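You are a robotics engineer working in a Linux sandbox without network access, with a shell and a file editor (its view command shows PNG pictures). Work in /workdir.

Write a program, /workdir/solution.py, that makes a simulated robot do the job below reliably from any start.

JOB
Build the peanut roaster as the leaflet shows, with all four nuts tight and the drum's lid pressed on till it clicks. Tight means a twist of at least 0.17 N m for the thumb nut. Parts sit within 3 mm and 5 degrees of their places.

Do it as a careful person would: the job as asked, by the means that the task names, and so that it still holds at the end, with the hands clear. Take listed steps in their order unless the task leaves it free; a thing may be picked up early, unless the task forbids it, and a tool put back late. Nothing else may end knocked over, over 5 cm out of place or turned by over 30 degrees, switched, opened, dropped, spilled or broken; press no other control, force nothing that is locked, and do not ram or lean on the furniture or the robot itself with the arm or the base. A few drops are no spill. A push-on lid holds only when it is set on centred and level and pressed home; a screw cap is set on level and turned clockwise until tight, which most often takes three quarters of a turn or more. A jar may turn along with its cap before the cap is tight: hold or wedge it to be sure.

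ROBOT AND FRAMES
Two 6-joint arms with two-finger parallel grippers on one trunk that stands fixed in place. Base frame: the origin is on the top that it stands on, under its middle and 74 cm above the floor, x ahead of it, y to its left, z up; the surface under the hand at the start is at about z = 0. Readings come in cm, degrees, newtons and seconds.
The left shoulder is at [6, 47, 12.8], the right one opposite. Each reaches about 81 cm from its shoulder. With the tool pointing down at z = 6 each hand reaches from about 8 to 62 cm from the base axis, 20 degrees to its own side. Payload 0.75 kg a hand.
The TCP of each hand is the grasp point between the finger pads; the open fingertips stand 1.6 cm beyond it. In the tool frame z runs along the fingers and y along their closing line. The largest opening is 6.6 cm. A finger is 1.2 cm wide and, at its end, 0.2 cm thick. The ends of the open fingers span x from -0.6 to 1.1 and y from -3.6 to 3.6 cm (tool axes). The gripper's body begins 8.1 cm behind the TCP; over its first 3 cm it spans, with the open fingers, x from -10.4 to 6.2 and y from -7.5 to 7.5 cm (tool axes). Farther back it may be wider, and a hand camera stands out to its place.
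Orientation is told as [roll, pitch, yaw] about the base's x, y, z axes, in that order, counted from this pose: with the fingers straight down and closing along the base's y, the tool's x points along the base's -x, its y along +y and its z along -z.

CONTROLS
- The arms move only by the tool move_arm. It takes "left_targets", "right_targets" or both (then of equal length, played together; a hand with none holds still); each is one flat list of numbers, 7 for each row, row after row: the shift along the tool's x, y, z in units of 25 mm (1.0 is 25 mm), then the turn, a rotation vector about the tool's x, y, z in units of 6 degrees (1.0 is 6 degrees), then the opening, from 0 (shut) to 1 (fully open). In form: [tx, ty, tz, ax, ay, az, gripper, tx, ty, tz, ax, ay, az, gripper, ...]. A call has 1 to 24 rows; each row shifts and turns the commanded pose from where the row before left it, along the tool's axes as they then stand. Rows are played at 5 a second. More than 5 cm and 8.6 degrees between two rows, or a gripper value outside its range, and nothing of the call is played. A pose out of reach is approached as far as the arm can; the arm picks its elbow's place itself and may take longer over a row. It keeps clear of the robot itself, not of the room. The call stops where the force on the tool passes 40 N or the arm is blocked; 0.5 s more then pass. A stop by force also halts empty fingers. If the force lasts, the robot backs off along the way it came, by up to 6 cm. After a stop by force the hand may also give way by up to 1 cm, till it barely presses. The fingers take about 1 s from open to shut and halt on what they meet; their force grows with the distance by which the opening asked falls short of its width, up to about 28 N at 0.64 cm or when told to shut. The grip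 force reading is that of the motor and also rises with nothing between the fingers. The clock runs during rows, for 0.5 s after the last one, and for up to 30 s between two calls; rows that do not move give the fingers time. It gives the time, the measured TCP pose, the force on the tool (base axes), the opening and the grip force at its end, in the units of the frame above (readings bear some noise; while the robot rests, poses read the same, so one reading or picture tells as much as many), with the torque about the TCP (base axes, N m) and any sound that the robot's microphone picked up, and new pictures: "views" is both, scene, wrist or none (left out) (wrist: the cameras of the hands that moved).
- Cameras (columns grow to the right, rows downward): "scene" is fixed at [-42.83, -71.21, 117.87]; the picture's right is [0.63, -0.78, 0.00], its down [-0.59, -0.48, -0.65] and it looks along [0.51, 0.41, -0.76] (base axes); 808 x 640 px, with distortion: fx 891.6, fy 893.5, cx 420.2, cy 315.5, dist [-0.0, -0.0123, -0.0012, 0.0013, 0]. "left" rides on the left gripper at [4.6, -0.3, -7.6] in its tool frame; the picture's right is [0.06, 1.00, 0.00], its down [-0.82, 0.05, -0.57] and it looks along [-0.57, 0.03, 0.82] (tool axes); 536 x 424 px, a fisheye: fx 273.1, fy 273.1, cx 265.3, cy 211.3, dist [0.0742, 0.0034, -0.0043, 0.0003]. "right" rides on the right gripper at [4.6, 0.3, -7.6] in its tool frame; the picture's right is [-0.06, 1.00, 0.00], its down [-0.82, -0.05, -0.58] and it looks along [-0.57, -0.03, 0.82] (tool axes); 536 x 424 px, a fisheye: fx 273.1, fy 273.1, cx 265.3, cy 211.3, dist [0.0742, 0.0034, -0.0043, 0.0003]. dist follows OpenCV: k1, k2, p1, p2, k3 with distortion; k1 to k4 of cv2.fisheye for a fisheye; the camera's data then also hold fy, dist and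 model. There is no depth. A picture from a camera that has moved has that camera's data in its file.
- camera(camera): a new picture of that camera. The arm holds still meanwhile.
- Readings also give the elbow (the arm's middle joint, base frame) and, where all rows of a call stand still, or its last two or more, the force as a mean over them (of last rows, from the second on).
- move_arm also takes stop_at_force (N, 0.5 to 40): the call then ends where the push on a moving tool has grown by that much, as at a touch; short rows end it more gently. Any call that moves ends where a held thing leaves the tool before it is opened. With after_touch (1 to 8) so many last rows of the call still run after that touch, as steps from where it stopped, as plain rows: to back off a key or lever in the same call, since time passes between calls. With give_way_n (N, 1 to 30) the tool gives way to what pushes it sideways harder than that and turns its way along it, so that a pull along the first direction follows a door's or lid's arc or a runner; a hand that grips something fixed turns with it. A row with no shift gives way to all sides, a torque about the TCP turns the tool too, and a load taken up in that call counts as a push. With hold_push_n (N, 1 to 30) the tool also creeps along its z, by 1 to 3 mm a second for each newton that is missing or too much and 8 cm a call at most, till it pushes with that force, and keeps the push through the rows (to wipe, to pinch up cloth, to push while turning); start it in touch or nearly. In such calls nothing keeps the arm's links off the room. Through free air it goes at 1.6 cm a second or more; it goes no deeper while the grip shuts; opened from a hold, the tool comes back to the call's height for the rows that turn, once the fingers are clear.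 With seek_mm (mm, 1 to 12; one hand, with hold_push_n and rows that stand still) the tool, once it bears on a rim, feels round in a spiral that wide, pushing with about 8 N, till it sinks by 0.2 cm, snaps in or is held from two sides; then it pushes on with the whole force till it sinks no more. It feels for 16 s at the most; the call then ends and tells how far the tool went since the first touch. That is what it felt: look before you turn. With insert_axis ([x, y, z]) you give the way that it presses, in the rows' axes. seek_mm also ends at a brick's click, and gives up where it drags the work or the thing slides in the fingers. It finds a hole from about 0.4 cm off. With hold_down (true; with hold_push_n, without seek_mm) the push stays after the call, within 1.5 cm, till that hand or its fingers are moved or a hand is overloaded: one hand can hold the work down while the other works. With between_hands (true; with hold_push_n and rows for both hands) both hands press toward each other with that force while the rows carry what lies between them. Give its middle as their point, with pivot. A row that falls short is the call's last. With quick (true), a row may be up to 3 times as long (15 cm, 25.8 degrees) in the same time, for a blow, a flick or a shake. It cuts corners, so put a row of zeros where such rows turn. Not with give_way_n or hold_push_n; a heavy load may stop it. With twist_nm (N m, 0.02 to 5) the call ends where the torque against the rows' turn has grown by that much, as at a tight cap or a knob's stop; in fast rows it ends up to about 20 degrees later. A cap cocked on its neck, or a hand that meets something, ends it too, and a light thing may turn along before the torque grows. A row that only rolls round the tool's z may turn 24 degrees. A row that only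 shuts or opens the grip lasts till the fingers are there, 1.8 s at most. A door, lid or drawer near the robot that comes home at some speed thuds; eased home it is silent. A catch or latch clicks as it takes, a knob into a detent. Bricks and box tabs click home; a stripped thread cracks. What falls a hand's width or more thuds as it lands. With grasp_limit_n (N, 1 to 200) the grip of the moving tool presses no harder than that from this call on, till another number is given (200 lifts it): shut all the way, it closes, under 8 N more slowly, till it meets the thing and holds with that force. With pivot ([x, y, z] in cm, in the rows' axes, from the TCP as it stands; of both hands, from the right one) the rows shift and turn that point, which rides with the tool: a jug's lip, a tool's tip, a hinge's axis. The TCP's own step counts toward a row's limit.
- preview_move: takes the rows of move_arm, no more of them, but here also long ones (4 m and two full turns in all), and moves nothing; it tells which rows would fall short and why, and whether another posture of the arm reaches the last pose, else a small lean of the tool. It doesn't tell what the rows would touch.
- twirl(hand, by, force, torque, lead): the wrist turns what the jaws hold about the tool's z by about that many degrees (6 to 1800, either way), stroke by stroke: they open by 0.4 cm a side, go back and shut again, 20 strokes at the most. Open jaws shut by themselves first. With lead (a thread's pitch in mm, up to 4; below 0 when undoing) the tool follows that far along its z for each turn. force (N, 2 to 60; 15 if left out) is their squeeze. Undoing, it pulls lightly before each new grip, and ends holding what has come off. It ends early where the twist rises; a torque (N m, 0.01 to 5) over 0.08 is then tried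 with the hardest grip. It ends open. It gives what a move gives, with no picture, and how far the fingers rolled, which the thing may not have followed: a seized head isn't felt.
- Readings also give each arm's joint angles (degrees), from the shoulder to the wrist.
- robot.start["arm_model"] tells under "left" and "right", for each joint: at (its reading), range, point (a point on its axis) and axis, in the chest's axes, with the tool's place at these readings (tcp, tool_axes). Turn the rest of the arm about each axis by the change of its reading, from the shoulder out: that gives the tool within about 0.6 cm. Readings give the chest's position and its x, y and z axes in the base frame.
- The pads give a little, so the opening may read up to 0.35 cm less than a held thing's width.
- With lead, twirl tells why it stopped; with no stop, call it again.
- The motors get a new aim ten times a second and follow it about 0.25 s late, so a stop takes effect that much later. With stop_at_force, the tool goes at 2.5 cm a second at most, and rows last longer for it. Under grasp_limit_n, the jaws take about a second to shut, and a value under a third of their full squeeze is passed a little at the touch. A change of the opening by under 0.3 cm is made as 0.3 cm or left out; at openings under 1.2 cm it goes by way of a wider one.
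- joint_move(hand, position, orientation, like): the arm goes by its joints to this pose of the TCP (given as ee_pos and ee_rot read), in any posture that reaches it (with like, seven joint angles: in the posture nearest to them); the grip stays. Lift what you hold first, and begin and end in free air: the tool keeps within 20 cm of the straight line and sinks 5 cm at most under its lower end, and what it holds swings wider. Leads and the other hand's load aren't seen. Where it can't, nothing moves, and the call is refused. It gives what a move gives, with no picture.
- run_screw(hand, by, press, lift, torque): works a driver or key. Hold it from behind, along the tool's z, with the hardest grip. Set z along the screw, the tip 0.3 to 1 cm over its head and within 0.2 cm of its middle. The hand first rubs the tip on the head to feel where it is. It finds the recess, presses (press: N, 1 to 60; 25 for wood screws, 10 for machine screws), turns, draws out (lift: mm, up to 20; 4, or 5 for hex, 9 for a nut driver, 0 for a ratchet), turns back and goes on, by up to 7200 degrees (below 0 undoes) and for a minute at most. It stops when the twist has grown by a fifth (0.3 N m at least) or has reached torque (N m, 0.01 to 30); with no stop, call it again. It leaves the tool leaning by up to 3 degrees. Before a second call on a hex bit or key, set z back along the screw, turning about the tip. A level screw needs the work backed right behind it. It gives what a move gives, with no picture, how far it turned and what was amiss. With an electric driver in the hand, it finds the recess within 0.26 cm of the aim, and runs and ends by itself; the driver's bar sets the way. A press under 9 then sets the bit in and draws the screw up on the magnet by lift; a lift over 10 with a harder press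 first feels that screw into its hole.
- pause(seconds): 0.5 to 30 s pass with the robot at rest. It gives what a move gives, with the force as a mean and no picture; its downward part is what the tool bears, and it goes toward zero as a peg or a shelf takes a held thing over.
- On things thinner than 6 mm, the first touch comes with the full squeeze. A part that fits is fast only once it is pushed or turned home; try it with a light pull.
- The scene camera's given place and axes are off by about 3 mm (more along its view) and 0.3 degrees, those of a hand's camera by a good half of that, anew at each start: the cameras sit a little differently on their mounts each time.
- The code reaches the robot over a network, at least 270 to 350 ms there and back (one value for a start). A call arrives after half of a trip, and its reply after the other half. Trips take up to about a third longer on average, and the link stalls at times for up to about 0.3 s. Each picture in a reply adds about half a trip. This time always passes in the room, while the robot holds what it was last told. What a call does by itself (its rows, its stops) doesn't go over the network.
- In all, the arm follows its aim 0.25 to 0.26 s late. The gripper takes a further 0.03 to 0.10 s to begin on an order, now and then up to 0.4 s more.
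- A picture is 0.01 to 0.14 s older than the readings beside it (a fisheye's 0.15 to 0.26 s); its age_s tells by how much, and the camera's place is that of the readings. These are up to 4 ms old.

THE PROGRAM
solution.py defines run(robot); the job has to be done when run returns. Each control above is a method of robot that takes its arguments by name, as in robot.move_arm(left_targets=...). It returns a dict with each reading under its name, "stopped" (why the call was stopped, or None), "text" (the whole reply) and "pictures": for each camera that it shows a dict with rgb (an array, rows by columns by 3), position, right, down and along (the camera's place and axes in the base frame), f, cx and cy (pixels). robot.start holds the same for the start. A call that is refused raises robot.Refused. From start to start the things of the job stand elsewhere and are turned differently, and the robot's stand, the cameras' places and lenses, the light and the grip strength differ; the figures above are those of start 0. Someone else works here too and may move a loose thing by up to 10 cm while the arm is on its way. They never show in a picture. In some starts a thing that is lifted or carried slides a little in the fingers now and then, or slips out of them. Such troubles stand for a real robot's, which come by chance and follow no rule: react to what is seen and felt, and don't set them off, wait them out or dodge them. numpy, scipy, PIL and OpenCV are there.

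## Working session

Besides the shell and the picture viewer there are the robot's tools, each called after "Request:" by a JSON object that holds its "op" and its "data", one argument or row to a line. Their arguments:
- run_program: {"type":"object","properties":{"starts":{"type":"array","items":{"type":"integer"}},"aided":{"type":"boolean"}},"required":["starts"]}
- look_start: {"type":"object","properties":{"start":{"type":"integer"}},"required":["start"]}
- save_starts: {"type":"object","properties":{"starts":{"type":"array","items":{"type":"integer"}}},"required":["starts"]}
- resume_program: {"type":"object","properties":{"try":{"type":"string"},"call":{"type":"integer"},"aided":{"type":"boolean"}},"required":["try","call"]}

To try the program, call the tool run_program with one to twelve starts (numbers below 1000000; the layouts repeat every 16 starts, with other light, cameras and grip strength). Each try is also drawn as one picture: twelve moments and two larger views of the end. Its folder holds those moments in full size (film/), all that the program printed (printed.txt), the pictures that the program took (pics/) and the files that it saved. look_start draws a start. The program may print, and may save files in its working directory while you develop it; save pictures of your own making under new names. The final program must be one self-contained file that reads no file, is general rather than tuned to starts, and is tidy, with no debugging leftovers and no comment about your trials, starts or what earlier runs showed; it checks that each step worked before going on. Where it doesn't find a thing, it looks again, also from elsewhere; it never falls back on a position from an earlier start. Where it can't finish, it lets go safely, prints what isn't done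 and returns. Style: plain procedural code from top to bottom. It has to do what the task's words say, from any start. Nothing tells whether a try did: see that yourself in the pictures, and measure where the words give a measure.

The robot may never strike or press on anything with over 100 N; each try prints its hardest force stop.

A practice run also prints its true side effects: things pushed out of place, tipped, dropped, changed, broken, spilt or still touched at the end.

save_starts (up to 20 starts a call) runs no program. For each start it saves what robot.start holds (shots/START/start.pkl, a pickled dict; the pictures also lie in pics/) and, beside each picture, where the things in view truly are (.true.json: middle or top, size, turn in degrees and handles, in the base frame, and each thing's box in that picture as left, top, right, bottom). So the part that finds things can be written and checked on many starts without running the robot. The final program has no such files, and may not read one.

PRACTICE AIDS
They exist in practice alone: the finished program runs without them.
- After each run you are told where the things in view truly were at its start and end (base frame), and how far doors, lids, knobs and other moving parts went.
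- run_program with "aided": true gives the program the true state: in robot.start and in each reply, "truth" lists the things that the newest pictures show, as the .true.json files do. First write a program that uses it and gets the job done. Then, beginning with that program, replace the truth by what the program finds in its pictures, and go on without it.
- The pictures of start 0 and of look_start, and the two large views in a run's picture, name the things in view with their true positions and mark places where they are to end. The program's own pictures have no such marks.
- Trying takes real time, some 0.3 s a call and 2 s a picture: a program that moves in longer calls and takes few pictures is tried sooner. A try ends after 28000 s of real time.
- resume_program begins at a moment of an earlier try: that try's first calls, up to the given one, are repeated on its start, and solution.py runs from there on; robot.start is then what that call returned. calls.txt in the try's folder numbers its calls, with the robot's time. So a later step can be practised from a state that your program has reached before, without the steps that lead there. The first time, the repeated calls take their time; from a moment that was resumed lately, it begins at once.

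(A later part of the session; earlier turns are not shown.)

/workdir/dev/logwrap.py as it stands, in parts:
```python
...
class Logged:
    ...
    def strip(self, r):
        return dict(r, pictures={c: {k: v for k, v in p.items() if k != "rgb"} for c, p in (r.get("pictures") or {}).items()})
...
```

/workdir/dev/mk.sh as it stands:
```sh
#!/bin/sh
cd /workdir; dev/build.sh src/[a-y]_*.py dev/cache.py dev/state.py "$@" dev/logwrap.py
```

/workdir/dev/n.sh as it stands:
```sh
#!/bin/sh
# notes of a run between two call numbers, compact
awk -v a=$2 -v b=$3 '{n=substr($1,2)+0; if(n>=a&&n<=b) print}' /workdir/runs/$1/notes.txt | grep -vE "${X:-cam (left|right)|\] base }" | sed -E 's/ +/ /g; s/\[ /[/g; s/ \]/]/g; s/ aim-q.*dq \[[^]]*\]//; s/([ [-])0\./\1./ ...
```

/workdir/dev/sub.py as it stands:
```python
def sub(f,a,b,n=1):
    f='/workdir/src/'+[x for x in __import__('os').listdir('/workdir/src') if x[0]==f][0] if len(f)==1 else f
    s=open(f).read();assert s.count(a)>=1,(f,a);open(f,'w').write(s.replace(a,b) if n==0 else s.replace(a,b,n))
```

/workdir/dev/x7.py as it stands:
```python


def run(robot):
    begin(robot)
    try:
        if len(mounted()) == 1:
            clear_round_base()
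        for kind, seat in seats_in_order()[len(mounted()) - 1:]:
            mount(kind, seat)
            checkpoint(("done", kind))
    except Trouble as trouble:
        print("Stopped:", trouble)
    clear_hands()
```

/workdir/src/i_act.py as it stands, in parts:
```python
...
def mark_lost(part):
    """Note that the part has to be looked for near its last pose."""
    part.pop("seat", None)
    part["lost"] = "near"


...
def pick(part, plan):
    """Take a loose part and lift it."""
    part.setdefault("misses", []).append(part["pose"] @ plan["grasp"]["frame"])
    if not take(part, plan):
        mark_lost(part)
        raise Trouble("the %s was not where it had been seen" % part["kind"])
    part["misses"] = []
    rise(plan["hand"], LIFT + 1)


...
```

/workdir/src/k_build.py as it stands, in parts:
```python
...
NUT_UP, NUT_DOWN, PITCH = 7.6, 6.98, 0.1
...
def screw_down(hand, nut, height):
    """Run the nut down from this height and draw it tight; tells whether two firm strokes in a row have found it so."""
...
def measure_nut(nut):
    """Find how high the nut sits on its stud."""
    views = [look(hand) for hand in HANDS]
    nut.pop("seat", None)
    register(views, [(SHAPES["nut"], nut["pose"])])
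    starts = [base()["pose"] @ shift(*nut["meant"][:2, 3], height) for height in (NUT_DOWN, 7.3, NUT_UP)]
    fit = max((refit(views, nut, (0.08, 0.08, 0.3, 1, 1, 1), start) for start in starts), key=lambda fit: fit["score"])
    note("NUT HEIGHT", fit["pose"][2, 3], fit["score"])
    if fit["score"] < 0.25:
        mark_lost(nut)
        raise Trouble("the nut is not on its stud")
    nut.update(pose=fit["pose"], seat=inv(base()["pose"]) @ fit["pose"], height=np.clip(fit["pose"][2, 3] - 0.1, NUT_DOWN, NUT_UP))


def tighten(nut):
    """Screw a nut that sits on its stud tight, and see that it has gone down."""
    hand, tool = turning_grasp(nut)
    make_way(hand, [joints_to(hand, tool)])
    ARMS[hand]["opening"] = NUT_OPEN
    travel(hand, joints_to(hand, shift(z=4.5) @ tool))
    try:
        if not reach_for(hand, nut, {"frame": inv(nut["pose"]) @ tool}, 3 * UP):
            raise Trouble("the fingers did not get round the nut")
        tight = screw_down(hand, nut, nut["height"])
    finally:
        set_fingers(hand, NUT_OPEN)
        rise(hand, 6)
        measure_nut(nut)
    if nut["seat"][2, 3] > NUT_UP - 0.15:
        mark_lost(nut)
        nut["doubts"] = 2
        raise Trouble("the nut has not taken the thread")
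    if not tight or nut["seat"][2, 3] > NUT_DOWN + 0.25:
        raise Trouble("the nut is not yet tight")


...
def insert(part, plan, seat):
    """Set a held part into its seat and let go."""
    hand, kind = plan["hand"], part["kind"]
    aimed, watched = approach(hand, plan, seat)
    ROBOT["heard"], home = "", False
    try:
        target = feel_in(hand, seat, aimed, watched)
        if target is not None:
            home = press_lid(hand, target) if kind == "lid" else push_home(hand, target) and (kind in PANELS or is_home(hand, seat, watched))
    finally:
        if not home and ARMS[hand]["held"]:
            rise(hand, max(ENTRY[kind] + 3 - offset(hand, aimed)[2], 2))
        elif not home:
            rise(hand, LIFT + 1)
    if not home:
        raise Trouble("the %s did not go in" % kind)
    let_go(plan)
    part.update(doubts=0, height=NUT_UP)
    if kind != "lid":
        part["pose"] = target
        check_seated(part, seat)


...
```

```bash
cd /workdir && python - <<'EOF'
exec(open('dev/sub.py').read())
sub('i','part["misses"] = []','part.update(misses=[], doubts=0)')
sub('k','    part.update(doubts=0, height=NUT_UP)\n','')
sub('k','tight = screw_down(hand, nut, nut["height"])','tight = screw_down(hand, nut, nut.pop("height", NUT_UP))')
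sub('k','''        mark_lost(nut)
        nut["doubts"] = 2
''','''        mark_lost(nut)
        nut.update(doubts=2, height=NUT_UP)
''')
EOF
dev/mk.sh dev/x7.py && python dev/mock.py 4 | tail -2;  grep -E "TROUBLE|CLEAR|done', 'lid" /tmp/mock/notes.txt | cut -c1-150; free -m
```

```text
2880 solution.py
93927d0bf3 bas0.00 lea0.78 rac0.69 cra0.67 lon0.70 lon0.69 sho0.71 sho0.80 dru0.73 pan0.91 bri0.89 bri0.93 lid0.80 bea0.82 bea0.80 nut0.80 nut0.84 nut0.90 nut0.81 bar1.01 bar0.99 bar0.89 bar0.98
real 54 cpu 70
               total        used        free      shared  buff/cache   available
Mem:            3984         380        3520          13         314        3604
Swap:              0           0           0
```

Request:
{"op": "run_program", "data": {
  "starts": [5,6,7,8,9,10,11,13],
  "aided": true
}}

```text
start 5: the program ran to its end; ended at 804 s after 451 calls; force stops 0; side effects: roaster side a is still touched; picture: runs/022_start5/film.png
truly, at the start (base frame, cm): roaster base middle [31.5, 4.3, 4.1], turned -88.0 degrees; ash pan middle [35.2, 40.0, 2.0], turned -92.0 degrees; grate bar middle [21.7, -36.1, 2.1], turned -113.0 degrees; grate bar middle [16.3, -25.0, 1.0], turned 94.0 degrees; grate bar middle [26.4, -12.3, 1.0], turned 144.0 degrees; grate bar middle [49.4, -44.9, 1.0], turned 17.0 degrees; long side panel middle [41.0, -17.9, 3.6], turned 2.0 degrees; short end panel middle [42.2, -25.4, 3.6], turned 2.0 degrees; red bridge middle [42.0, -34.7, 4.0], turned -88.0 degrees; brass bearing middle [23.8, 52.3, 1.4], turned 72.0 degrees; long side panel middle [41.1, -21.7, 3.6], turned 2.0 degrees; short end panel middle [42.3, -29.2, 3.6], turned 2.0 degrees; red bridge middle [32.4, -38.2, 4.0], turned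 -177.0 degrees; brass bearing middle [34.6, 23.2, 2.4], turned -92.0 degrees; roasting drum middle [46.2, 32.7, 7.6], turned -92.0 degrees; thumb nut middle [29.0, 27.1, 1.8], turned -158.0 degrees
truly, at the end (base frame, cm): roaster base middle [31.5, 4.3, 4.1], turned -88.0 degrees; ash pan middle [31.6, 4.3, 2.0], turned -88.0 degrees; grate bar middle [31.6, 6.0, 3.0], turned 2.0 degrees; grate bar middle [31.7, 2.8, 3.0], turned -178.0 degrees; grate bar middle [31.8, -0.5, 3.0], turned 2.0 degrees; grate bar middle [31.4, 9.2, 3.0], turned 2.0 degrees; long side panel middle [16.5, -0.2, 17.1], turned 144.0 degrees; short end panel middle [42.2, -25.4, 3.6], turned 2.0 degrees; red bridge middle [42.0, -34.7, 4.0], turned -88.0 degrees; brass bearing middle [23.8, 52.3, 1.4], turned 72.0 degrees; long side panel middle [37.3, 4.5, 3.6], turned 92.0 degrees; short end panel middle [42.3, -29.2, 3.6], turned 2.0 degrees; red bridge middle [32.4, -38.2, 4.0], turned -177.0 degrees; brass bearing middle [34.6, 23.2, 2.4], turned -92.0 degrees; roasting drum middle [46.2, 32.7, 7.6], turned -92.0 degrees; thumb nut middle [29.0, 27.1, 1.8], turned -158.0 degrees
48b97f9ec8 bas0.00 lea0.82 rac0.67 cra0.63 lon0.80 lon0.66 sho0.69 sho0.75 dru0.67 pan0.86 bri0.92 bri0.90 lid0.79 bea0.77 bea0.72 nut0.86 nut0.86 nut0.85 nut0.85 bar1.02 bar0.86 bar0.90 bar0.89
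Stopped: no long could be fitted
While clearing the right hand: there is no place to put the long down.
While clearing the right hand: there is no place to put the long down.
While clearing the right hand: there is no place to put the long down.
real 1609 cpu 123

start 6: the program ran to its end; ended at 1809 s after 1065 calls; force stops 0; side effects: none; picture: runs/022_start6/film.png
truly, at the start (base frame, cm): roaster base middle [31.5, 3.0, 4.1], turned -90.0 degrees; ash pan middle [35.2, 38.8, 2.0], turned -90.0 degrees; grate bar middle [26.8, -13.1, 1.3], turned 141.0 degrees; grate bar middle [45.2, -47.3, 1.0], turned -42.0 degrees; grate bar middle [30.3, -37.5, 2.0], turned 83.0 degrees; grate bar middle [26.7, -29.7, 2.0], turned 0.0 degrees; long side panel middle [42.0, -17.4, 3.6], turned 0.0 degrees; short end panel middle [43.0, -25.1, 3.6], turned 0.0 degrees; red bridge middle [42.5, -34.3, 4.0], turned -90.0 degrees; brass bearing middle [43.8, 11.8, 1.4], turned -20.0 degrees; long side panel middle [42.0, -21.2, 3.6], turned 0.0 degrees; short end panel middle [43.0, -28.9, 3.6], turned 0.0 degrees; red bridge middle [42.5, -39.9, 4.0], turned -90.0 degrees; brass bearing middle [35.2, 22.0, 2.4], turned -90.0 degrees; roasting drum middle [56.7, 36.6, 5.6], turned 18.0 degrees; thumb nut middle [16.5, 31.5, 0.8], turned 176.0 degrees
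truly, at the end (base frame, cm): roaster base middle [31.5, 3.0, 4.1], turned -90.0 degrees; ash pan middle [31.6, 2.9, 2.0], turned -90.0 degrees; grate bar middle [31.6, -1.8, 3.0], turned 0.0 degrees; grate bar middle [31.7, 7.8, 3.0], turned 180.0 degrees; grate bar middle [31.6, 4.6, 3.0], turned -180.0 degrees; grate bar middle [31.6, 1.4, 3.0], turned -180.0 degrees; long side panel middle [37.3, 3.0, 3.6], turned 90.0 degrees; short end panel middle [31.6, 11.8, 3.6], turned 0.0 degrees; red bridge middle [31.6, 11.8, 9.2], turned 90.0 degrees; brass bearing middle [31.5, -5.8, 11.4], turned 90.0 degrees; long side panel middle [25.8, 3.1, 3.6], turned 90.0 degrees; short end panel middle [31.6, -5.8, 3.6], turned 0.0 degrees; red bridge middle [31.5, -5.8, 9.2], turned -90.0 degrees; brass bearing middle [31.5, 11.8, 11.4], turned -90.0 degrees; roasting drum middle [31.6, -0.1, 11.1], turned -90.0 degrees; thumb nut middle [25.7, -5.8, 7.7], turned 71.0 degrees
c7a8f93e81 bas0.00 lea0.84 rac0.66 cra0.76 lon0.68 lon0.59 sho0.65 sho0.72 dru0.72 pan0.94 bri0.87 bri0.86 lid0.80 bea0.82 bea0.72 nut0.80 nut0.92 nut0.84 nut0.94 bar0.82 bar0.87 bar0.89 bar0.90
real 3890 cpu 190

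start 7: the program ran to its end; ended at 2037 s after 1135 calls; force stops 0; side effects: none; picture: runs/022_start7/film.png
truly, at the start (base frame, cm): roaster base middle [35.1, 1.0, 4.1], turned -93.0 degrees; ash pan middle [35.2, 38.8, 2.0], turned -90.0 degrees; grate bar middle [17.1, -21.8, 0.4], turned 98.0 degrees; grate bar middle [22.4, -37.1, 2.0], turned 30.0 degrees; grate bar middle [19.0, -11.8, 1.0], turned -165.0 degrees; grate bar middle [23.9, -29.5, 2.0], turned -12.0 degrees; long side panel middle [41.4, -20.7, 3.6], turned -12.0 degrees; short end panel middle [40.8, -28.4, 3.6], turned -12.0 degrees; red bridge middle [45.3, -38.3, 4.0], turned -110.0 degrees; brass bearing middle [18.8, 37.9, 1.4], turned 145.0 degrees; long side panel middle [40.6, -24.4, 3.6], turned -12.0 degrees; short end panel middle [40.0, -32.1, 3.6], turned -12.0 degrees; red bridge middle [40.2, -45.4, 4.0], turned 103.0 degrees; brass bearing middle [35.2, 22.0, 2.4], turned -90.0 degrees; roasting drum middle [51.7, 40.6, 5.2], turned 114.0 degrees; thumb nut middle [25.8, 21.2, 1.8], turned 150.0 degrees
truly, at the end (base frame, cm): roaster base middle [35.2, 1.0, 4.1], turned -93.0 degrees; ash pan middle [35.3, 1.0, 2.0], turned 87.0 degrees; grate bar middle [35.5, 5.8, 3.0], turned -3.0 degrees; grate bar middle [35.3, 2.6, 3.0], turned 177.0 degrees; grate bar middle [35.0, -3.8, 3.0], turned 177.0 degrees; grate bar middle [35.1, -0.6, 3.0], turned 177.0 degrees; long side panel middle [41.0, 0.8, 3.6], turned 87.0 degrees; short end panel middle [35.6, 9.9, 3.6], turned 177.0 degrees; red bridge middle [35.6, 9.8, 9.2], turned 87.0 degrees; brass bearing middle [18.8, 38.0, 1.4], turned 143.0 degrees; long side panel middle [29.4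, 1.4, 3.6], turned 87.0 degrees; short end panel middle [34.8, -7.7, 3.6], turned -3.0 degrees; red bridge middle [34.8, -7.8, 9.2], turned 87.0 degrees; brass bearing middle [34.8, -7.8, 11.4], turned -92.0 degrees; roasting drum middle [51.7, 40.5, 5.2], turned 114.0 degrees; thumb nut middle [41.4, 9.5, 7.7], turned 139.0 degrees
216d963d22 bas0.00 lea0.83 rac0.64 cra0.75 lon0.73 lon0.68 sho0.78 sho0.72 dru0.72 pan0.93 bri0.86 bri0.92 lid0.86 bea0.83 bea0.80 nut0.95 nut0.91 nut0.95 nut0.84 bar1.01 bar0.97 bar0.94 bar0.95
Stopped: no bearing could be fitted
real 4054 cpu 184

start 8: the program ran to its end; ended at 2755 s after 1626 calls; force stops 0; side effects: none; picture: runs/022_start8/film.png
truly, at the start (base frame, cm): roaster base middle [31.5, 3.0, 4.1], turned -90.0 degrees; ash pan middle [35.2, 38.8, 2.0], turned -90.0 degrees; grate bar middle [19.0, -17.9, 0.4], turned -89.0 degrees; grate bar middle [16.1, -22.6, 1.0], turned 82.0 degrees; grate bar middle [30.9, -10.3, 1.0], turned -2.0 degrees; grate bar middle [25.9, -28.7, 2.0], turned -2.0 degrees; long side panel middle [41.6, -16.9, 3.6], turned -2.0 degrees; short end panel middle [42.4, -24.6, 3.6], turned -2.0 degrees; red bridge middle [32.5, -48.6, 3.0], turned -76.0 degrees; brass bearing middle [27.2, 50.0, 1.1], turned 2.0 degrees; long side panel middle [41.5, -20.7, 3.6], turned -2.0 degrees; short end panel middle [42.2, -28.4, 3.6], turned -2.0 degrees; red bridge middle [24.3, -34.9, 4.0], turned 104.0 degrees; brass bearing middle [35.2, 22.0, 2.4], turned -90.0 degrees; roasting drum middle [46.5, 31.9, 7.6], turned -90.0 degrees; thumb nut middle [33.2, 50.1, 0.8], turned -5.0 degrees
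truly, at the end (base frame, cm): roaster base middle [31.5, 3.1, 4.1], turned -90.0 degrees; ash pan middle [31.6, 3.0, 2.0], turned -90.0 degrees; grate bar middle [31.6, 7.8, 3.0], turned 180.0 degrees; grate bar middle [31.5, 1.5, 3.0], turned 0.0 degrees; grate bar middle [31.6, -1.7, 3.0], turned 0.0 degrees; grate bar middle [31.6, 4.6, 3.0], turned 180.0 degrees; long side panel middle [37.3, 3.1, 3.6], turned 90.0 degrees; short end panel middle [31.5, 11.8, 3.6], turned 0.0 degrees; red bridge middle [31.5, -5.8, 9.2], turned -90.0 degrees; brass bearing middle [25.3, 51.2, 1.1], turned 39.0 degrees; long side panel middle [25.7, 3.1, 3.6], turned 90.0 degrees; short end panel middle [31.5, -5.7, 3.6], turned 0.0 degrees; red bridge middle [31.5, 11.9, 9.2], turned -90.0 degrees; brass bearing middle [31.4, -5.8, 11.4], turned -91.0 degrees; roasting drum middle [46.5, 31.9, 7.6], turned -90.0 degrees; thumb nut middle [25.7, 11.8, 7.7], turned -121.0 degrees
c71941ed01 bas0.00 lea0.80 rac0.68 cra0.70 lon0.85 lon0.80 sho0.74 sho0.78 dru0.71 pan0.93 bri0.90 bri0.91 lid0.87 bea0.91 bea0.91 nut0.92 nut0.96 nut0.90 nut0.91 bar0.91 bar0.91 bar1.00 bar0.89
Stopped: no bearing could be fitted
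real 5144 cpu 281

start 9: the program ran to its end; ended at 3515 s after 1752 calls; force stops 1, the hardest at 40 N; side effects: none; picture: runs/022_start9/film.png
truly, at the start (base frame, cm): roaster base middle [30.2, 0.3, 4.1], turned -95.0 degrees; ash pan middle [33.1, 43.2, 2.0], turned 78.0 degrees; grate bar middle [17.8, -0.3, 1.0], turned 75.0 degrees; grate bar middle [42.1, 6.5, 1.0], turned -75.0 degrees; grate bar middle [18.5, -22.0, 1.6], turned -148.0 degrees; grate bar middle [23.0, -41.2, 2.0], turned -165.0 degrees; long side panel middle [42.1, -22.6, 3.6], turned -9.0 degrees; short end panel middle [41.9, -30.2, 3.6], turned -9.0 degrees; red bridge middle [39.9, -39.3, 4.0], turned -99.0 degrees; brass bearing middle [38.7, 17.7, 2.4], turned -146.0 degrees; long side panel middle [41.5, -26.3, 3.6], turned -9.0 degrees; short end panel middle [41.3, -34.0, 3.6], turned -9.0 degrees; red bridge middle [36.9, -45.4, 4.0], turned 99.0 degrees; brass bearing middle [35.3, 21.9, 2.4], turned -89.0 degrees; roasting drum middle [55.8, 42.9, 4.2], turned 117.0 degrees; thumb nut middle [19.5, 46.0, 1.0], turned 4.0 degrees
truly, at the end (base frame, cm): roaster base middle [30.3, 0.3, 4.1], turned -95.0 degrees; ash pan middle [30.4, 0.3, 2.0], turned -95.0 degrees; grate bar middle [30.7, 5.1, 3.0], turned 175.0 degrees; grate bar middle [30.0, -4.6, 3.0], turned 175.0 degrees; grate bar middle [30.2, -1.3, 3.0], turned 175.0 degrees; grate bar middle [30.5, 1.9, 3.0], turned -5.0 degrees; long side panel middle [36.0, -0.2, 3.6], turned -95.0 degrees; short end panel middle [31.1, 9.0, 3.6], turned -5.0 degrees; red bridge middle [31.2, 9.1, 9.2], turned -96.0 degrees; brass bearing middle [33.1, 13.7, 1.1], turned 26.0 degrees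; long side panel middle [24.6, 0.8, 3.6], turned 85.0 degrees; short end panel middle [29.6, -8.4, 3.6], turned -5.0 degrees; red bridge middle [29.5, -8.5, 9.2], turned -95.0 degrees; brass bearing middle [29.5, -8.5, 11.4], turned 85.0 degrees; roasting drum middle [55.8, 42.9, 4.2], turned 117.0 degrees; thumb nut middle [36.8, 8.5, 7.7], turned 168.0 degrees
6e40aa5e4d bas0.00 lea0.70 rac0.57 cra0.73 lon0.77 lon0.63 sho0.70 sho0.72 dru0.64 pan0.90 bri0.80 bri0.77 lid0.80 bea0.81 bea0.81 nut0.89 nut0.85 nut0.88 nut0.85 bar0.84 bar0.84 bar0.83 bar0.83
Stopped: no bearing could be fitted
real 6202 cpu 618

start 10: the program ran to its end; ended at 1925 s after 1154 calls; force stops 0; side effects: none; picture: runs/022_start10/film.png
truly, at the start (base frame, cm): roaster base middle [31.5, 3.0, 4.1], turned -90.0 degrees; ash pan middle [31.5, 40.6, 2.0], turned -94.0 degrees; grate bar middle [45.5, 4.0, 1.0], turned 127.0 degrees; grate bar middle [19.7, -21.8, 1.7], turned 142.0 degrees; grate bar middle [39.2, -44.6, 1.7], turned -79.0 degrees; grate bar middle [18.5, -6.7, 1.0], turned -137.0 degrees; long side panel middle [42.2, -17.5, 3.6], turned 0.0 degrees; short end panel middle [43.2, -25.1, 3.6], turned 0.0 degrees; red bridge middle [58.8, -32.7, 3.0], turned 128.0 degrees; brass bearing middle [31.7, 51.5, 1.4], turned 61.0 degrees; long side panel middle [42.2, -21.3, 3.6], turned 0.0 degrees; short end panel middle [43.2, -28.9, 3.6], turned 0.0 degrees; red bridge middle [29.2, -42.6, 4.0], turned -174.0 degrees; brass bearing middle [35.2, 22.0, 2.4], turned -90.0 degrees; roasting drum middle [57.6, 35.7, 5.6], turned 16.0 degrees; thumb nut middle [24.2, 28.7, 1.8], turned -5.0 degrees
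truly, at the end (base frame, cm): roaster base middle [31.5, 3.1, 4.1], turned -90.0 degrees; ash pan middle [31.6, 3.1, 2.0], turned 90.0 degrees; grate bar middle [31.6, 1.5, 3.0], turned -180.0 degrees; grate bar middle [31.7, 4.8, 3.0], turned 0.0 degrees; grate bar middle [31.5, 8.0, 3.0], turned 0.0 degrees; grate bar middle [31.6, -1.6, 3.0], turned 180.0 degrees; long side panel middle [37.4, 3.1, 3.6], turned 90.0 degrees; short end panel middle [31.5, 11.8, 3.6], turned 0.0 degrees; red bridge middle [31.6, 11.9, 9.2], turned -90.0 degrees; brass bearing middle [31.7, 12.0, 11.4], turned 90.0 degrees; long side panel middle [25.8, 3.1, 3.6], turned 90.0 degrees; short end panel middle [31.6, -5.7, 3.6], turned 0.0 degrees; red bridge middle [31.6, -5.7, 9.2], turned 90.0 degrees; brass bearing middle [31.6, -5.6, 11.4], turned 90.0 degrees; roasting drum middle [31.6, 0.2, 11.1], turned -90.0 degrees; thumb nut middle [25.7, -5.7, 7.7], turned -113.0 degrees
d4447f5816 bas0.00 lea0.80 rac0.70 cra0.73 lon0.78 lon0.64 sho0.70 sho0.73 dru0.69 pan0.90 bri0.93 bri0.92 lid0.76 bea0.77 bea0.70 nut0.87 nut0.85 nut0.76 nut0.70 bar0.97 bar0.93 bar0.95 bar0.92
real 4175 cpu 184

start 11: the program ran to its end; ended at 2092 s after 1184 calls; force stops 0; side effects: roaster drum is still touched; picture: runs/022_start11/film.png
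truly, at the start (base frame, cm): roaster base middle [32.7, -1.0, 4.1], turned -92.0 degrees; ash pan middle [34.7, 45.3, 1.8], turned 54.0 degrees; grate bar middle [43.5, -6.3, 1.0], turned -88.0 degrees; grate bar middle [16.1, -24.9, 1.0], turned 143.0 degrees; grate bar middle [52.6, -38.7, 1.7], turned -152.0 degrees; grate bar middle [22.6, -40.8, 2.0], turned 110.0 degrees; long side panel middle [42.0, -22.5, 3.6], turned 0.0 degrees; short end panel middle [43.0, -30.1, 3.6], turned 0.0 degrees; red bridge middle [33.0, -39.3, 4.0], turned -78.0 degrees; brass bearing middle [45.5, 5.2, 1.4], turned 142.0 degrees; long side panel middle [42.0, -26.3, 3.6], turned 0.0 degrees; short end panel middle [43.0, -33.9, 3.6], turned 0.0 degrees; red bridge middle [36.2, -47.5, 4.0], turned 56.0 degrees; brass bearing middle [35.4, 17.9, 2.4], turned -89.0 degrees; roasting drum middle [58.2, 39.2, 4.2], turned 87.0 degrees; thumb nut middle [19.5, 37.0, 1.1], turned 59.0 degrees
truly, at the end (base frame, cm): roaster base middle [32.7, -0.9, 4.1], turned -92.0 degrees; ash pan middle [32.8, -1.0, 2.0], turned -92.0 degrees; grate bar middle [32.6, -5.8, 3.0], turned 178.0 degrees; grate bar middle [32.8, -2.6, 3.0], turned -2.0 degrees; grate bar middle [33.1, 3.8, 3.0], turned 178.0 degrees; grate bar middle [32.8, 0.6, 3.0], turned 178.0 degrees; long side panel middle [38.6, -1.2, 3.6], turned -92.0 degrees; red bridge middle [33.1, 7.9, 9.2], turned -92.0 degrees; brass bearing middle [32.4, -9.7, 11.4], turned -92.0 degrees; long side panel middle [27.0, -0.7, 3.6], turned 88.0 degrees; short end panel middle [32.5, -9.8, 3.6], turned -2.0 degrees; red bridge middle [32.4, -9.7, 9.2], turned 88.0 degrees; brass bearing middle [33.1, 7.9, 11.4], turned -94.0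 degrees; roasting drum middle [31.6, -4.5, 13.3], turned -97.0 degrees; thumb nut middle [27.3, 8.1, 7.7], turned -129.0 degrees; thumb nut middle [38.9, 7.6, 7.7], turned -146.0 degrees
a1416eb2e5 bas0.00 lea0.83 rac0.59 cra0.81 lon0.79 lon0.71 sho0.75 sho0.71 dru0.76 pan0.94 bri0.82 bri0.91 lid0.86 bea0.86 bea0.73 nut0.91 nut0.93 nut0.92 nut0.80 bar0.93 bar0.88 bar0.83 bar0.83
Stopped: no drum could be fitted
While clearing the left hand: there is no place to put the drum down.
While clearing the left hand: there is no place to put the drum down.
While clearing the left hand: there is no place to put the drum down.
real 4460 cpu 205

start 13: the program ran to its end; ended at 2024 s after 1174 calls; force stops 0; side effects: none; picture: runs/022_start13/film.png
truly, at the start (base frame, cm): roaster base middle [33.3, -0.1, 4.1], turned -91.0 degrees; ash pan middle [26.4, 53.6, 1.0], turned -165.0 degrees; grate bar middle [35.8, -34.5, 2.0], turned 151.0 degrees; grate bar middle [16.9, -15.9, 1.0], turned 120.0 degrees; grate bar middle [31.0, -44.4, 1.7], turned 101.0 degrees; grate bar middle [19.8, -4.4, 1.0], turned -109.0 degrees; long side panel middle [42.0, -17.4, 3.6], turned 0.0 degrees; short end panel middle [43.0, -25.0, 3.6], turned 0.0 degrees; red bridge middle [49.1, -47.8, 3.0], turned 78.0 degrees; brass bearing middle [21.7, 37.9, 2.4], turned -20.0 degrees; long side panel middle [42.0, -21.2, 3.6], turned 0.0 degrees; short end panel middle [43.0, -28.8, 3.6], turned 0.0 degrees; red bridge middle [49.0, -35.9, 4.0], turned -95.0 degrees; brass bearing middle [35.2, 22.0, 2.4], turned -90.0 degrees; roasting drum middle [46.5, 31.9, 7.6], turned -90.0 degrees; thumb nut middle [15.4, 31.7, 0.8], turned 62.0 degrees
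truly, at the end (base frame, cm): roaster base middle [33.4, -0.1, 4.1], turned -91.0 degrees; ash pan middle [33.4, -0.1, 2.0], turned 89.0 degrees; grate bar middle [33.4, 1.5, 3.0], turned -1.0 degrees; grate bar middle [33.3, -1.7, 3.0], turned -1.0 degrees; grate bar middle [33.4, 4.7, 3.0], turned 179.0 degrees; grate bar middle [33.3, -4.9, 3.0], turned 179.0 degrees; long side panel middle [39.1, -0.2, 3.6], turned -91.0 degrees; short end panel middle [33.4, 8.7, 3.6], turned 179.0 degrees; red bridge middle [33.2, -8.8, 9.2], turned 89.0 degrees; brass bearing middle [33.2, -8.9, 11.4], turned -91.0 degrees; long side panel middle [27.6, 0.0, 3.6], turned 89.0 degrees; short end panel middle [33.3, -8.9, 3.6], turned -1.0 degrees; red bridge middle [33.4, 8.6, 9.2], turned -90.0 degrees; brass bearing middle [33.4, 8.7, 11.4], turned -91.0 degrees; roasting drum middle [33.3, -3.2, 11.1], turned -90.0 degrees; thumb nut middle [39.3, 8.6, 7.7], turned 74.0 degrees
9162828df9 bas0.00 lea0.81 rac0.69 cra0.74 lon0.83 lon0.66 sho0.74 sho0.79 dru0.70 pan0.97 bri0.93 bri0.97 lid0.87 bea0.87 bea0.82 nut0.96 nut0.88 nut0.88 nut0.99 bar1.06 bar0.86 bar0.98 bar0.97
real 4332 cpu 181
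```

```bash
cd /workdir; cat > dev/tr.sh <<'EOF'
#!/bin/sh
# troubles of runs, counted, in order of first appearance
for r in "$@"; do echo "== $r"; grep -E "TROUBLE|STOPPED|REFUSED|CLEAR|WIDE|DRAG" /workdir/runs/$r/notes.txt | sed -E 's/ +/ /g; s/\[ /[/g; s/ \]/]/g; s/WIDE.*/WIDE/; s/TROUBLE //' | awk '{k=$0; sub(/^\[[0-9]+ [0-9]+s\] /,"",k); n=substr($1,2); if(!(k in c)) o[++m]=k; c[k]++; if(c[k]<7) w[k]=w[k]" "n} END{for(i=1;i<=m;i++) print c[o[i]]"x "substr(o[i],1,90)" @"w[o[i]]}'; done
EOF
chmod +x dev/tr.sh; dev/tr.sh 022_start5 022_start6 022_start7 022_start8 022_start9 022_start10 022_start11 022_start13
```

```text
== 022_start5
7x the long did not go in @ 203 220 258 276 326 348
3x the long has slid in the fingers @ 279 433 450
2x out of the right arm's reach @ 292 380
4x the left hand could not take the long @ 368 438 443 448
25x there is no place to put the long down @ 450 450 450 450 450 450
== 022_start6
1x the long did not go in @ 194
1x STOPPED move_arm stopped in row 5 (left hand): the held thing left the tool; the commanded @ 998
1x the drum slipped out @ 998
== 022_start7
1x the short has slid in the fingers @ 251
1x STOPPED move_arm stopped in row 5 (right hand): the held thing left the tool; the commande @ 314
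1x the bridge slipped out @ 314
2x the nut slipped out @ 529 845
1x STOPPED move_arm stopped in row 5 (left hand): the held thing left the tool; the commanded @ 530
1x STOPPED move_arm stopped in row 8 (left hand): the held thing left the tool; the commanded @ 845
1x STOPPED move_arm stopped in row 16 (left hand): the arm was blocked (arm near the robot's  @ 1017
1x the left arm did not arrive: stopped in row 16 (left hand): the arm was blocked (arm near  @ 1018
24x the left arm did not arrive: out of reach @ 1020 1022 1024 1026 1028 1030
3x REFUSED joint_move it found no way there; nothing moved @ 1025 1031 1033
5x the bearing was not where it had been seen @ 1043 1059 1076 1097 1133
== 022_start8
1x the short has slid in the fingers @ 251
2x STOPPED move_arm stopped in row 5 (right hand): the held thing left the tool; the commande @ 290 335
1x the short slipped out @ 290
1x the bridge slipped out @ 335
1x the nut was not where it had been seen @ 575
2x the nut is not yet tight @ 1024 1072
1x STOPPED move_arm stopped in row 7 (left hand): the held thing left the tool; the commanded @ 1097
1x the left hand was stopped at a nut @ 1101
30x the bearing was not where it had been seen @ 1173 1188 1203 1218 1233 1248
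== 022_start9
1x STOPPED move_arm stopped in row 5 (right hand): the held thing left the tool; the commande @ 70
1x the bar slipped out @ 70
5x the long did not go in @ 222 243 269 281 327
1x the short did not go in @ 375
1x STOPPED move_arm stopped in row 1 (right hand): the held thing left the tool; the commande @ 482
1x the bridge slipped out @ 486
8x the nut was not where it had been seen @ 857 871 887 901 915 1105
2x the left arm did not arrive: out of reach @ 880 1098
1x STOPPED move_arm stopped in row 24 (left hand): the arm was blocked (arm near the robot's  @ 1095
1x the left arm did not arrive: stopped in row 24 (left hand): the arm was blocked (arm near  @ 1096
1x STOPPED move_arm stopped in row 5 (left hand): the arm was blocked (upper arm on something @ 1135
1x STOPPED move_arm stopped in row 6 (left hand): the held thing left the tool; the commanded @ 1301
1x the bearing slipped out @ 1301
30x the bearing was not where it had been seen @ 1343 1358 1374 1390 1405 1420
1x STOPPED move_arm stopped in row 3 (left hand): the force on the tool passed its limit at 4 @ 1651
== 022_start10
1x the short has slid in the fingers @ 275
== 022_start11
1x the long did not go in @ 207
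1x the nut was not where it had been seen @ 569
1x the drum has slid in the fingers @ 1183
29x there is no place to put the drum down @ 1183 1183 1183 1183 1183 1183
== 022_start13
3x the long did not go in @ 191 225 237
1x the nut is not yet tight @ 578
```

```bash
cd /workdir && W=150 dev/n.sh 022_start5 165 260
```

```text
[165 304s] q [77.8 52. 44.41 -31.12 79.69 80.44]
[167 304s] held bar .58 623 grip change [.01 .02 -.21 .7 .25 .04] [.42]
[167 304s] off [.07 -.19 1.93 -1.14 -.16 -.71]
[168 309s] near [-.04 -.06 .96 -.11 -.12 .2] [.03 -.2 .25 .13 -.38 .18]
[169 310s] slide None .15 -> [-.09 -.07 .25 -.45 .07 .2] F [-1.3, -3.2, -1.0] ([2.2, 4.2], 0, 2.0)
[171 310s] held bar .61 600 grip change [.02 -.03 -.05 .66 .11 -.16] []
[171 310s] off [-.09 -.08 .3 -1.1 .18 .02]
[171 310s] ENDS [.29 .31]
[172 313s] home [.03 . .1 .2 -.26 -.12] [.4, 6.9, 2.3] ([2.0, 4.1], 1, 2.0)
[174 313s] held bar .60 605 grip change [.02 .02 -.11 .94 .36 -.71] []
[174 313s] off [-.08 -.03 .12 -.98 .09 -.32]
[178 319s] RESULT bar .65 842 [.03 -.05 .08 -2.36 -.37 .08]
[179 322s] CHECKPOINT ('done', 'bar')
[179 322s] PICK long right [41.29 -17.47 1.1] 1.99 final w .30
[181 325s] look long merit 1.07 .70 moved [-.17 -.03 . -.4 .6 -.04]
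[184 329s] look long merit .92 .64 moved [.07 .01 .01 .22 -.47 .12]
[184 329s] reach long [-.01 .11 -.07 -.25 .29 -.06] [.2, .6, 1.7]
[185 331s] shut long .26 23.80
[190 344s] q [53.52 40.9 47.3 8.48 82.31 -39.39]
[192 344s] held long .62 1627 grip change [-.12 .06 -.17 .33 -.38 .33] [.57]
[192 344s] off [.07 -.02 8.25 -.39 -.32 -.52]
[193 349s] near [-.01 .51 6.12 -.22 -.5 .22] [.21 -.03 .45 .26 -.3 -.11]
[194 351s] slide None 4.75 -> [-.02 .52 5.42 .26 .1 .13] F [-4.4, -7.1, 4.8] ([6.2, 11.3], 1, 93.0)
[195 353s] slide None 4.75 -> [.02 .46 5.42 .17 -. .01] F [-.8, -1.0, 10.9] ([6.2, 11.3], 1, 92.0)
[196 354s] slide None 4.75 -> [.02 .43 5.43 .26 -.1 .03] F [-4.4, -6.9, 9.8] ([6.2, 11.3], 1, 92.0)
[197 355s] slide None 4.75 -> [.02 .43 5.43 .26 -.09 .13] F [-3.8, -4.1, 13.1] ([6.2, 11.3], 1, 92.0)
[198 356s] slide None 4.75 -> [.02 .43 5.42 .16 -.1 .11] F [1.4, -1.1, 15.8] ([6.2, 11.3], 1, 92.0)
[199 357s] slide [. .25 .] 4.75 -> [.1 .37 5.42 .07 -.1 .08] F [-4.6, -8.2, 13.3] ([6.2, 11.3], 1, 92.0)
[200 359s] slide [. -.25 .] 4.75 -> [-.17 .09 4. -.74 1.38 .31] F [.3, -1.4, 2.3] ([4.3, 11.3], 7, 93.0)
[202 359s] held long .55 1499 grip change [-.15 -.02 .05 .01 -7.17 -.54] []
[202 359s] off [.35 .13 4.42 -.81 -5.78 .7]
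[202 359s] ENDS [5.26 3.58]
[203 363s] TROUBLE the long did not go in
[206 367s] q [54.73 49.81 29.42 3.94 97.33 -37.19]
[208 367s] held long .63 1679 grip change [.19 .03 -.08 -.04 -.56 .31] [.62]
[208 367s] off [-.32 -.14 8.53 -.05 -.49 -.19]
[209 371s] near [-.06 .53 5.45 .15 .61 .02] [.19 -2.71 2.11 .2 -1.39 -.13]
[210 375s] slide None 4.75 -> [.01 .43 5.37 .06 .5 -.08] F [1.4, 1.5, 14.7] ([6.2, 11.3], 1, 92.0)
[211 376s] slide None 4.75 -> [.02 .42 5.37 .06 .5 -.08] F [-4.5, -5.7, 10.4] ([6.2, 11.3], 1, 92.0)
[212 377s] slide None 4.75 -> [.01 .42 5.37 .06 .5 -.08] F [-.7, -2.6, 13.0] ([6.2, 11.3], 1, 92.0)
[213 378s] slide None 4.75 -> [.01 .41 5.37 .06 .5 -.08] F [.2, -.7, 15.6] ([6.2, 11.3], 1, 92.0)
[214 379s] slide None 4.75 -> [.02 .4 5.37 .06 .5 -.08] F [-1.0, -2.5, 15.2] ([6.2, 11.3], 1, 92.0)
[215 381s] slide [. .25 .] 4.75 -> [.02 .45 5.36 -.05 .61 .21] F [-1.6, -1.9, 13.8] ([6.2, 11.3], 0, 92.0)
[216 383s] slide [. -.25 .] 4.75 -> [-.01 .37 5.31 -1.06 1.29 .43] F [-1.7, 1.0, 19.7] ([6.2, 11.3], 1, 92.0)
[217 384s] slide [.1 -.25 .] 4.65 -> [-.31 -. 3.83 -1.57 2.88 .11] F [-6.3, -7.1, 9.0] ([4.3, 11.1], 6, 92.0)
[219 384s] held long .58 1584 grip change [.03 -.03 -.02 -1.24 -7.84 .14] []
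[219 384s] off [.08 .02 4.31 -.28 -4.95 .12]
[219 384s] ENDS [5.04 3.59]
[220 388s] TROUBLE the long did not go in
[223 395s] held long .74 1127 grip change [-.01 -.06 .29 1.39 -1.17 -.2] [.71]
[225 401s] look long merit 1.06 .75 moved [-.31 .02 -.24 .93 -.78 -.38]
[228 405s] look long merit .81 .54 moved [.26 -.03 .05 -.36 .35 .18]
[228 405s] reach long [.22 -.01 .2 .17 -.05 -.11] [-1.8, 3.4, -1.2]
[229 408s] shut long .26 24.70
[234 416s] held long .62 898 grip change [.51 -.05 -.32 -.1 1.03 -.92] [.61]
[236 420s] look long merit .99 .66 moved [-.21 .04 -.01 -1.07 -.33 .17]
[239 424s] look long merit 1.02 .70 moved [.18 .01 -.08 -.19 -1.58 .02]
[239 424s] reach long [.08 -.19 -.07 -.04 1.7 .28] [-.7, -1.4, -.1]
[240 426s] shut long .26 23.90
[247 446s] q [53.6 42.14 44.28 8.05 84.92 -39.19]
[249 446s] held long .62 1589 grip change [.02 .07 -.25 .3 2.25 .26] [.58]
[249 446s] off [-.26 -.06 8.22 -.2 2.31 -.22]
[250 451s] near [-.02 .63 5.86 -.02 -.16 .11] [.16 -.26 .84 .29 -.71 -.11]
[251 453s] slide None 4.75 -> [-.01 .58 5.47 .08 .04 .14] F [-.7, -2.4, 6.9] ([6.2, 11.3], 1, 92.0)
[252 454s] slide None 4.75 -> [-.01 .58 5.47 .08 .04 .14] F [-2.2, -4.1, 7.2] ([6.2, 11.3], 1, 92.0)
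[253 455s] slide None 4.75 -> [.02 .56 5.47 .08 -.05 .14] F [-4.2, -6.5, 10.1] ([6.2, 11.3], 1, 92.0)
[254 456s] slide None 4.75 -> [.13 .5 5.47 .08 -.06 .04] F [-4.8, -7.0, 9.5] ([6.2, 11.3], 1, 92.0)
[255 458s] slide None 4.75 -> [.22 .69 4.16 .85 .75 .13] F [.0, -1.2, 1.8] ([4.4, 11.4], 7, 92.0)
[257 458s] held long .57 1558 grip change [.06 -.06 .23 .02 -7.16 .01] []
[257 458s] off [.58 .65 4.34 .88 -6.4 -.05]
[257 458s] ENDS [5.27 3.41]
[258 461s] TROUBLE the long did not go in
```

```bash
cd /workdir && cat > dev/ins.py <<'EOF'
import re,sys
# per insertion: kind, heights of touch-down slides, number of sweeps, ends, outcome
kinds=sys.argv[1].split(',')
for r in sys.argv[2:]:
    kind=None;cur=None
    for l in open(f'/workdir/runs/{r}/notes.txt'):
        n=int(l[1:].split()[0]);t=l.split('] ',1)[1].strip()
        if t.startswith('PICK'): kind=t.split()[1];hand=t.split()[2][0]
        if t.startswith('near'): cur=dict(n=n,td=[],sw=0,ends=[],F=0,home=[])
        if cur is None: continue
        if t.startswith('slide'):
            v=[float(x) for x in re.findall(r'-> \[([^\]]*)\]',t)[0].split()];F=float(re.findall(r'F \[([^\]]*)\]',t)[0].split(',')[2]);cur['F']=max(cur['F'],F)
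            if t.startswith('slide None') and not cur['sw'] and not cur['ends']: cur['td'].append(v[2])
            else: cur['sw']+=1
        if t.startswith('ENDS'): cur['ends'].append('%d:'%cur['sw']+re.sub(r' +',' ',t[5:]))
        if t.startswith('home'): cur['home'].append(float(re.findall(r'\[([^\]]*)\]',t)[0].split()[2]))
        if t.startswith(('RESULT','TROUBLE','LID')):
            if kind in kinds: print(r[-3:].strip('art'),cur['n'],kind,' '.join('%.2f'%x for x in cur['td']),'sw',cur['sw'],'F%.0f'%cur['F'],' '.join(cur['ends']),'h',len(cur['home']),cur['home'][-1:],'OK' if t[0]!='T' else t[8:40])
            cur=None
EOF
R="022_start5 022_start6 022_start7 022_start8 022_start9 022_start10 022_start11 022_start13"; python dev/ins.py long $R; python dev/ins.py short $R
```

```text
5 193 long 5.42 5.42 5.43 5.43 5.42 sw 2 F16 2:[5.26 3.58] h 0 [] the long did not go in
5 209 long 5.37 5.37 5.37 5.37 5.37 sw 3 F20 3:[5.04 3.59] h 0 [] the long did not go in
5 250 long 5.47 5.47 5.47 5.47 4.16 sw 0 F10 0:[5.27 3.41] h 0 [] the long did not go in
5 265 long 5.38 5.38 5.38 5.38 5.38 sw 3 F19 3:[5.05 3.6 ] h 0 [] the long did not go in
5 321 long 5.19 sw 1 F4 1:[3.87 5.27] h 0 [] the long did not go in
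5 332 long 5.25 sw 8 F8 2:[5.19 4.55] 5:[5.28 4.06] 8:[5.05 3.77] h 0 [] the long did not go in
5 354 long 5.27 sw 2 F10 2:[5.3 3.78] h 0 [] the long did not go in
5 405 long 5.27 sw 5 F6 2:[5.12 4.58] 5:[4.07 3.63] h 3 [0.07] OK
6 186 long 5.24 sw 2 F9 2:[4.94 4.74] h 2 [3.85] the long did not go in
6 203 long 5.27 sw 5 F6 2:[4.62 5.08] 5:[4.36 4.93] h 3 [0.1] OK
6 235 long 5.17 sw 4 F5 1:[5. 4.63] 4:[4.37 4.39] h 3 [-0.02] OK
7 188 long 5.21 sw 5 F6 2:[5.11 5.05] 5:[4.8 3.97] h 5 [0.2] OK
7 222 long 5.23 sw 5 F8 2:[5.04 4.54] 5:[4.7 3.7] h 3 [-0.0] OK
8 199 long 5.17 sw 2 F5 2:[4.69 4.63] h 4 [-0.03] OK
8 227 long 5.26 sw 2 F6 2:[4.72 4.78] h 3 [0.1] OK
9 214 long 5.20 sw 2 F7 2:[4.99 4.99] h 2 [4.13] the long did not go in
9 232 long 4.97 sw 3 F1 0:[4.88 5.07] 3:[3.92 4.72] h 2 [2.97] the long did not go in
9 252 long 5.16 sw 7 F5 1:[5.2 4.25] 4:[5.15 4.22] 7:[4.21 3.73] h 2 [2.9] the long did not go in
9 274 long 5.19 sw 3 F15 3:[5.15 3.77] h 0 [] the long did not go in
9 286 long 5.23 sw 6 F9 3:[4.58 5.03] 6:[4.51 4.94] h 3 [0.04] OK
9 319 long 5.19 sw 2 F8 2:[4.82 4.7 ] h 2 [4.14] the long did not go in
9 338 long 5.15 sw 7 F11 7:[4.58 4.49] h 3 [0.0] OK
10 193 long 5.37 5.36 5.38 5.39 5.38 sw 2 F14 2:[4.34 4. ] h 5 [0.16] OK
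10 229 long 5.00 sw 5 F5 2:[4.98 5.14] 5:[3.97 4.37] h 3 [0.03] OK
11 191 long 5.13 sw 12 F17 12:[3.52 5.39] h 0 [] the long did not go in
11 237 long 5.18 sw 5 F9 2:[5.03 4.65] 5:[4.39 3.25] h 3 [0.14] OK
11 272 long 4.88 sw 0 F3 0:[4.72 5. ] h 4 [-0.01] OK
13 183 long 5.19 sw 2 F4 2:[4.95 4.95] h 2 [4.16] the long did not go in
13 201 long 4.84 sw 12 F15 0:[5.17 5.2 ] 3:[5.23 4.97] 6:[5.32 5.01] 9:[5.15 4.99] 12:[5.16 5. ] h 0 [] the long did not go in
13 232 long 5.24 sw 1 F15 1:[5.18 3.16] h 0 [] the long did not go in
13 246 long 5.20 sw 5 F8 2:[5.08 4.72] 5:[4.18 3.42] h 3 [0.05] OK
13 278 long 5.14 sw 4 F7 1:[5.02 5.09] 4:[3.92 4.17] h 3 [0.1] OK
6 278 short 5.24 sw 2 F9 2:[4.85 4.8 ] h 4 [0.03] OK
6 306 short 5.26 sw 2 F6 2:[4.6 4.64] h 3 [0.01] OK
7 268 short 4.57 sw 0 F0 0:[4.61 4.39] h 3 [0.04] OK
7 293 short 5.17 sw 2 F7 2:[4.82 4.84] h 4 [-0.03] OK
8 267 short 5.21 sw 4 F5 4:[4.91 4.97] h 4 [-0.05] OK
8 315 short 5.19 sw 2 F7 2:[4.71 4.61] h 3 [0.03] OK
9 370 short 5.21 sw 1 F6 1:[5.29 3.86] h 0 [] the short did not go in
9 406 short 5.20 sw 2 F7 2:[4.61 4.78] h 3 [0.03] OK
9 435 short 5.14 sw 2 F6 2:[4.81 4.83] h 4 [-0.01] OK
10 280 short 5.25 sw 2 F9 2:[4.67 4.69] h 4 [0.13] OK
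10 308 short 5.20 sw 2 F6 2:[4.55 4.61] h 4 [-0.05] OK
11 302 short 5.25 sw 2 F11 2:[3.8 3.66] h 4 [0.15] OK
11 330 short 5.14 sw 1 F11 1:[4.83 4.86] h 4 [0.04] OK
13 310 short 5.20 sw 2 F9 2:[3.97 3.95] h 3 [0.03] OK
13 337 short 5.17 sw 2 F8 2:[4.81 4.83] h 3 [0.02] OK
```

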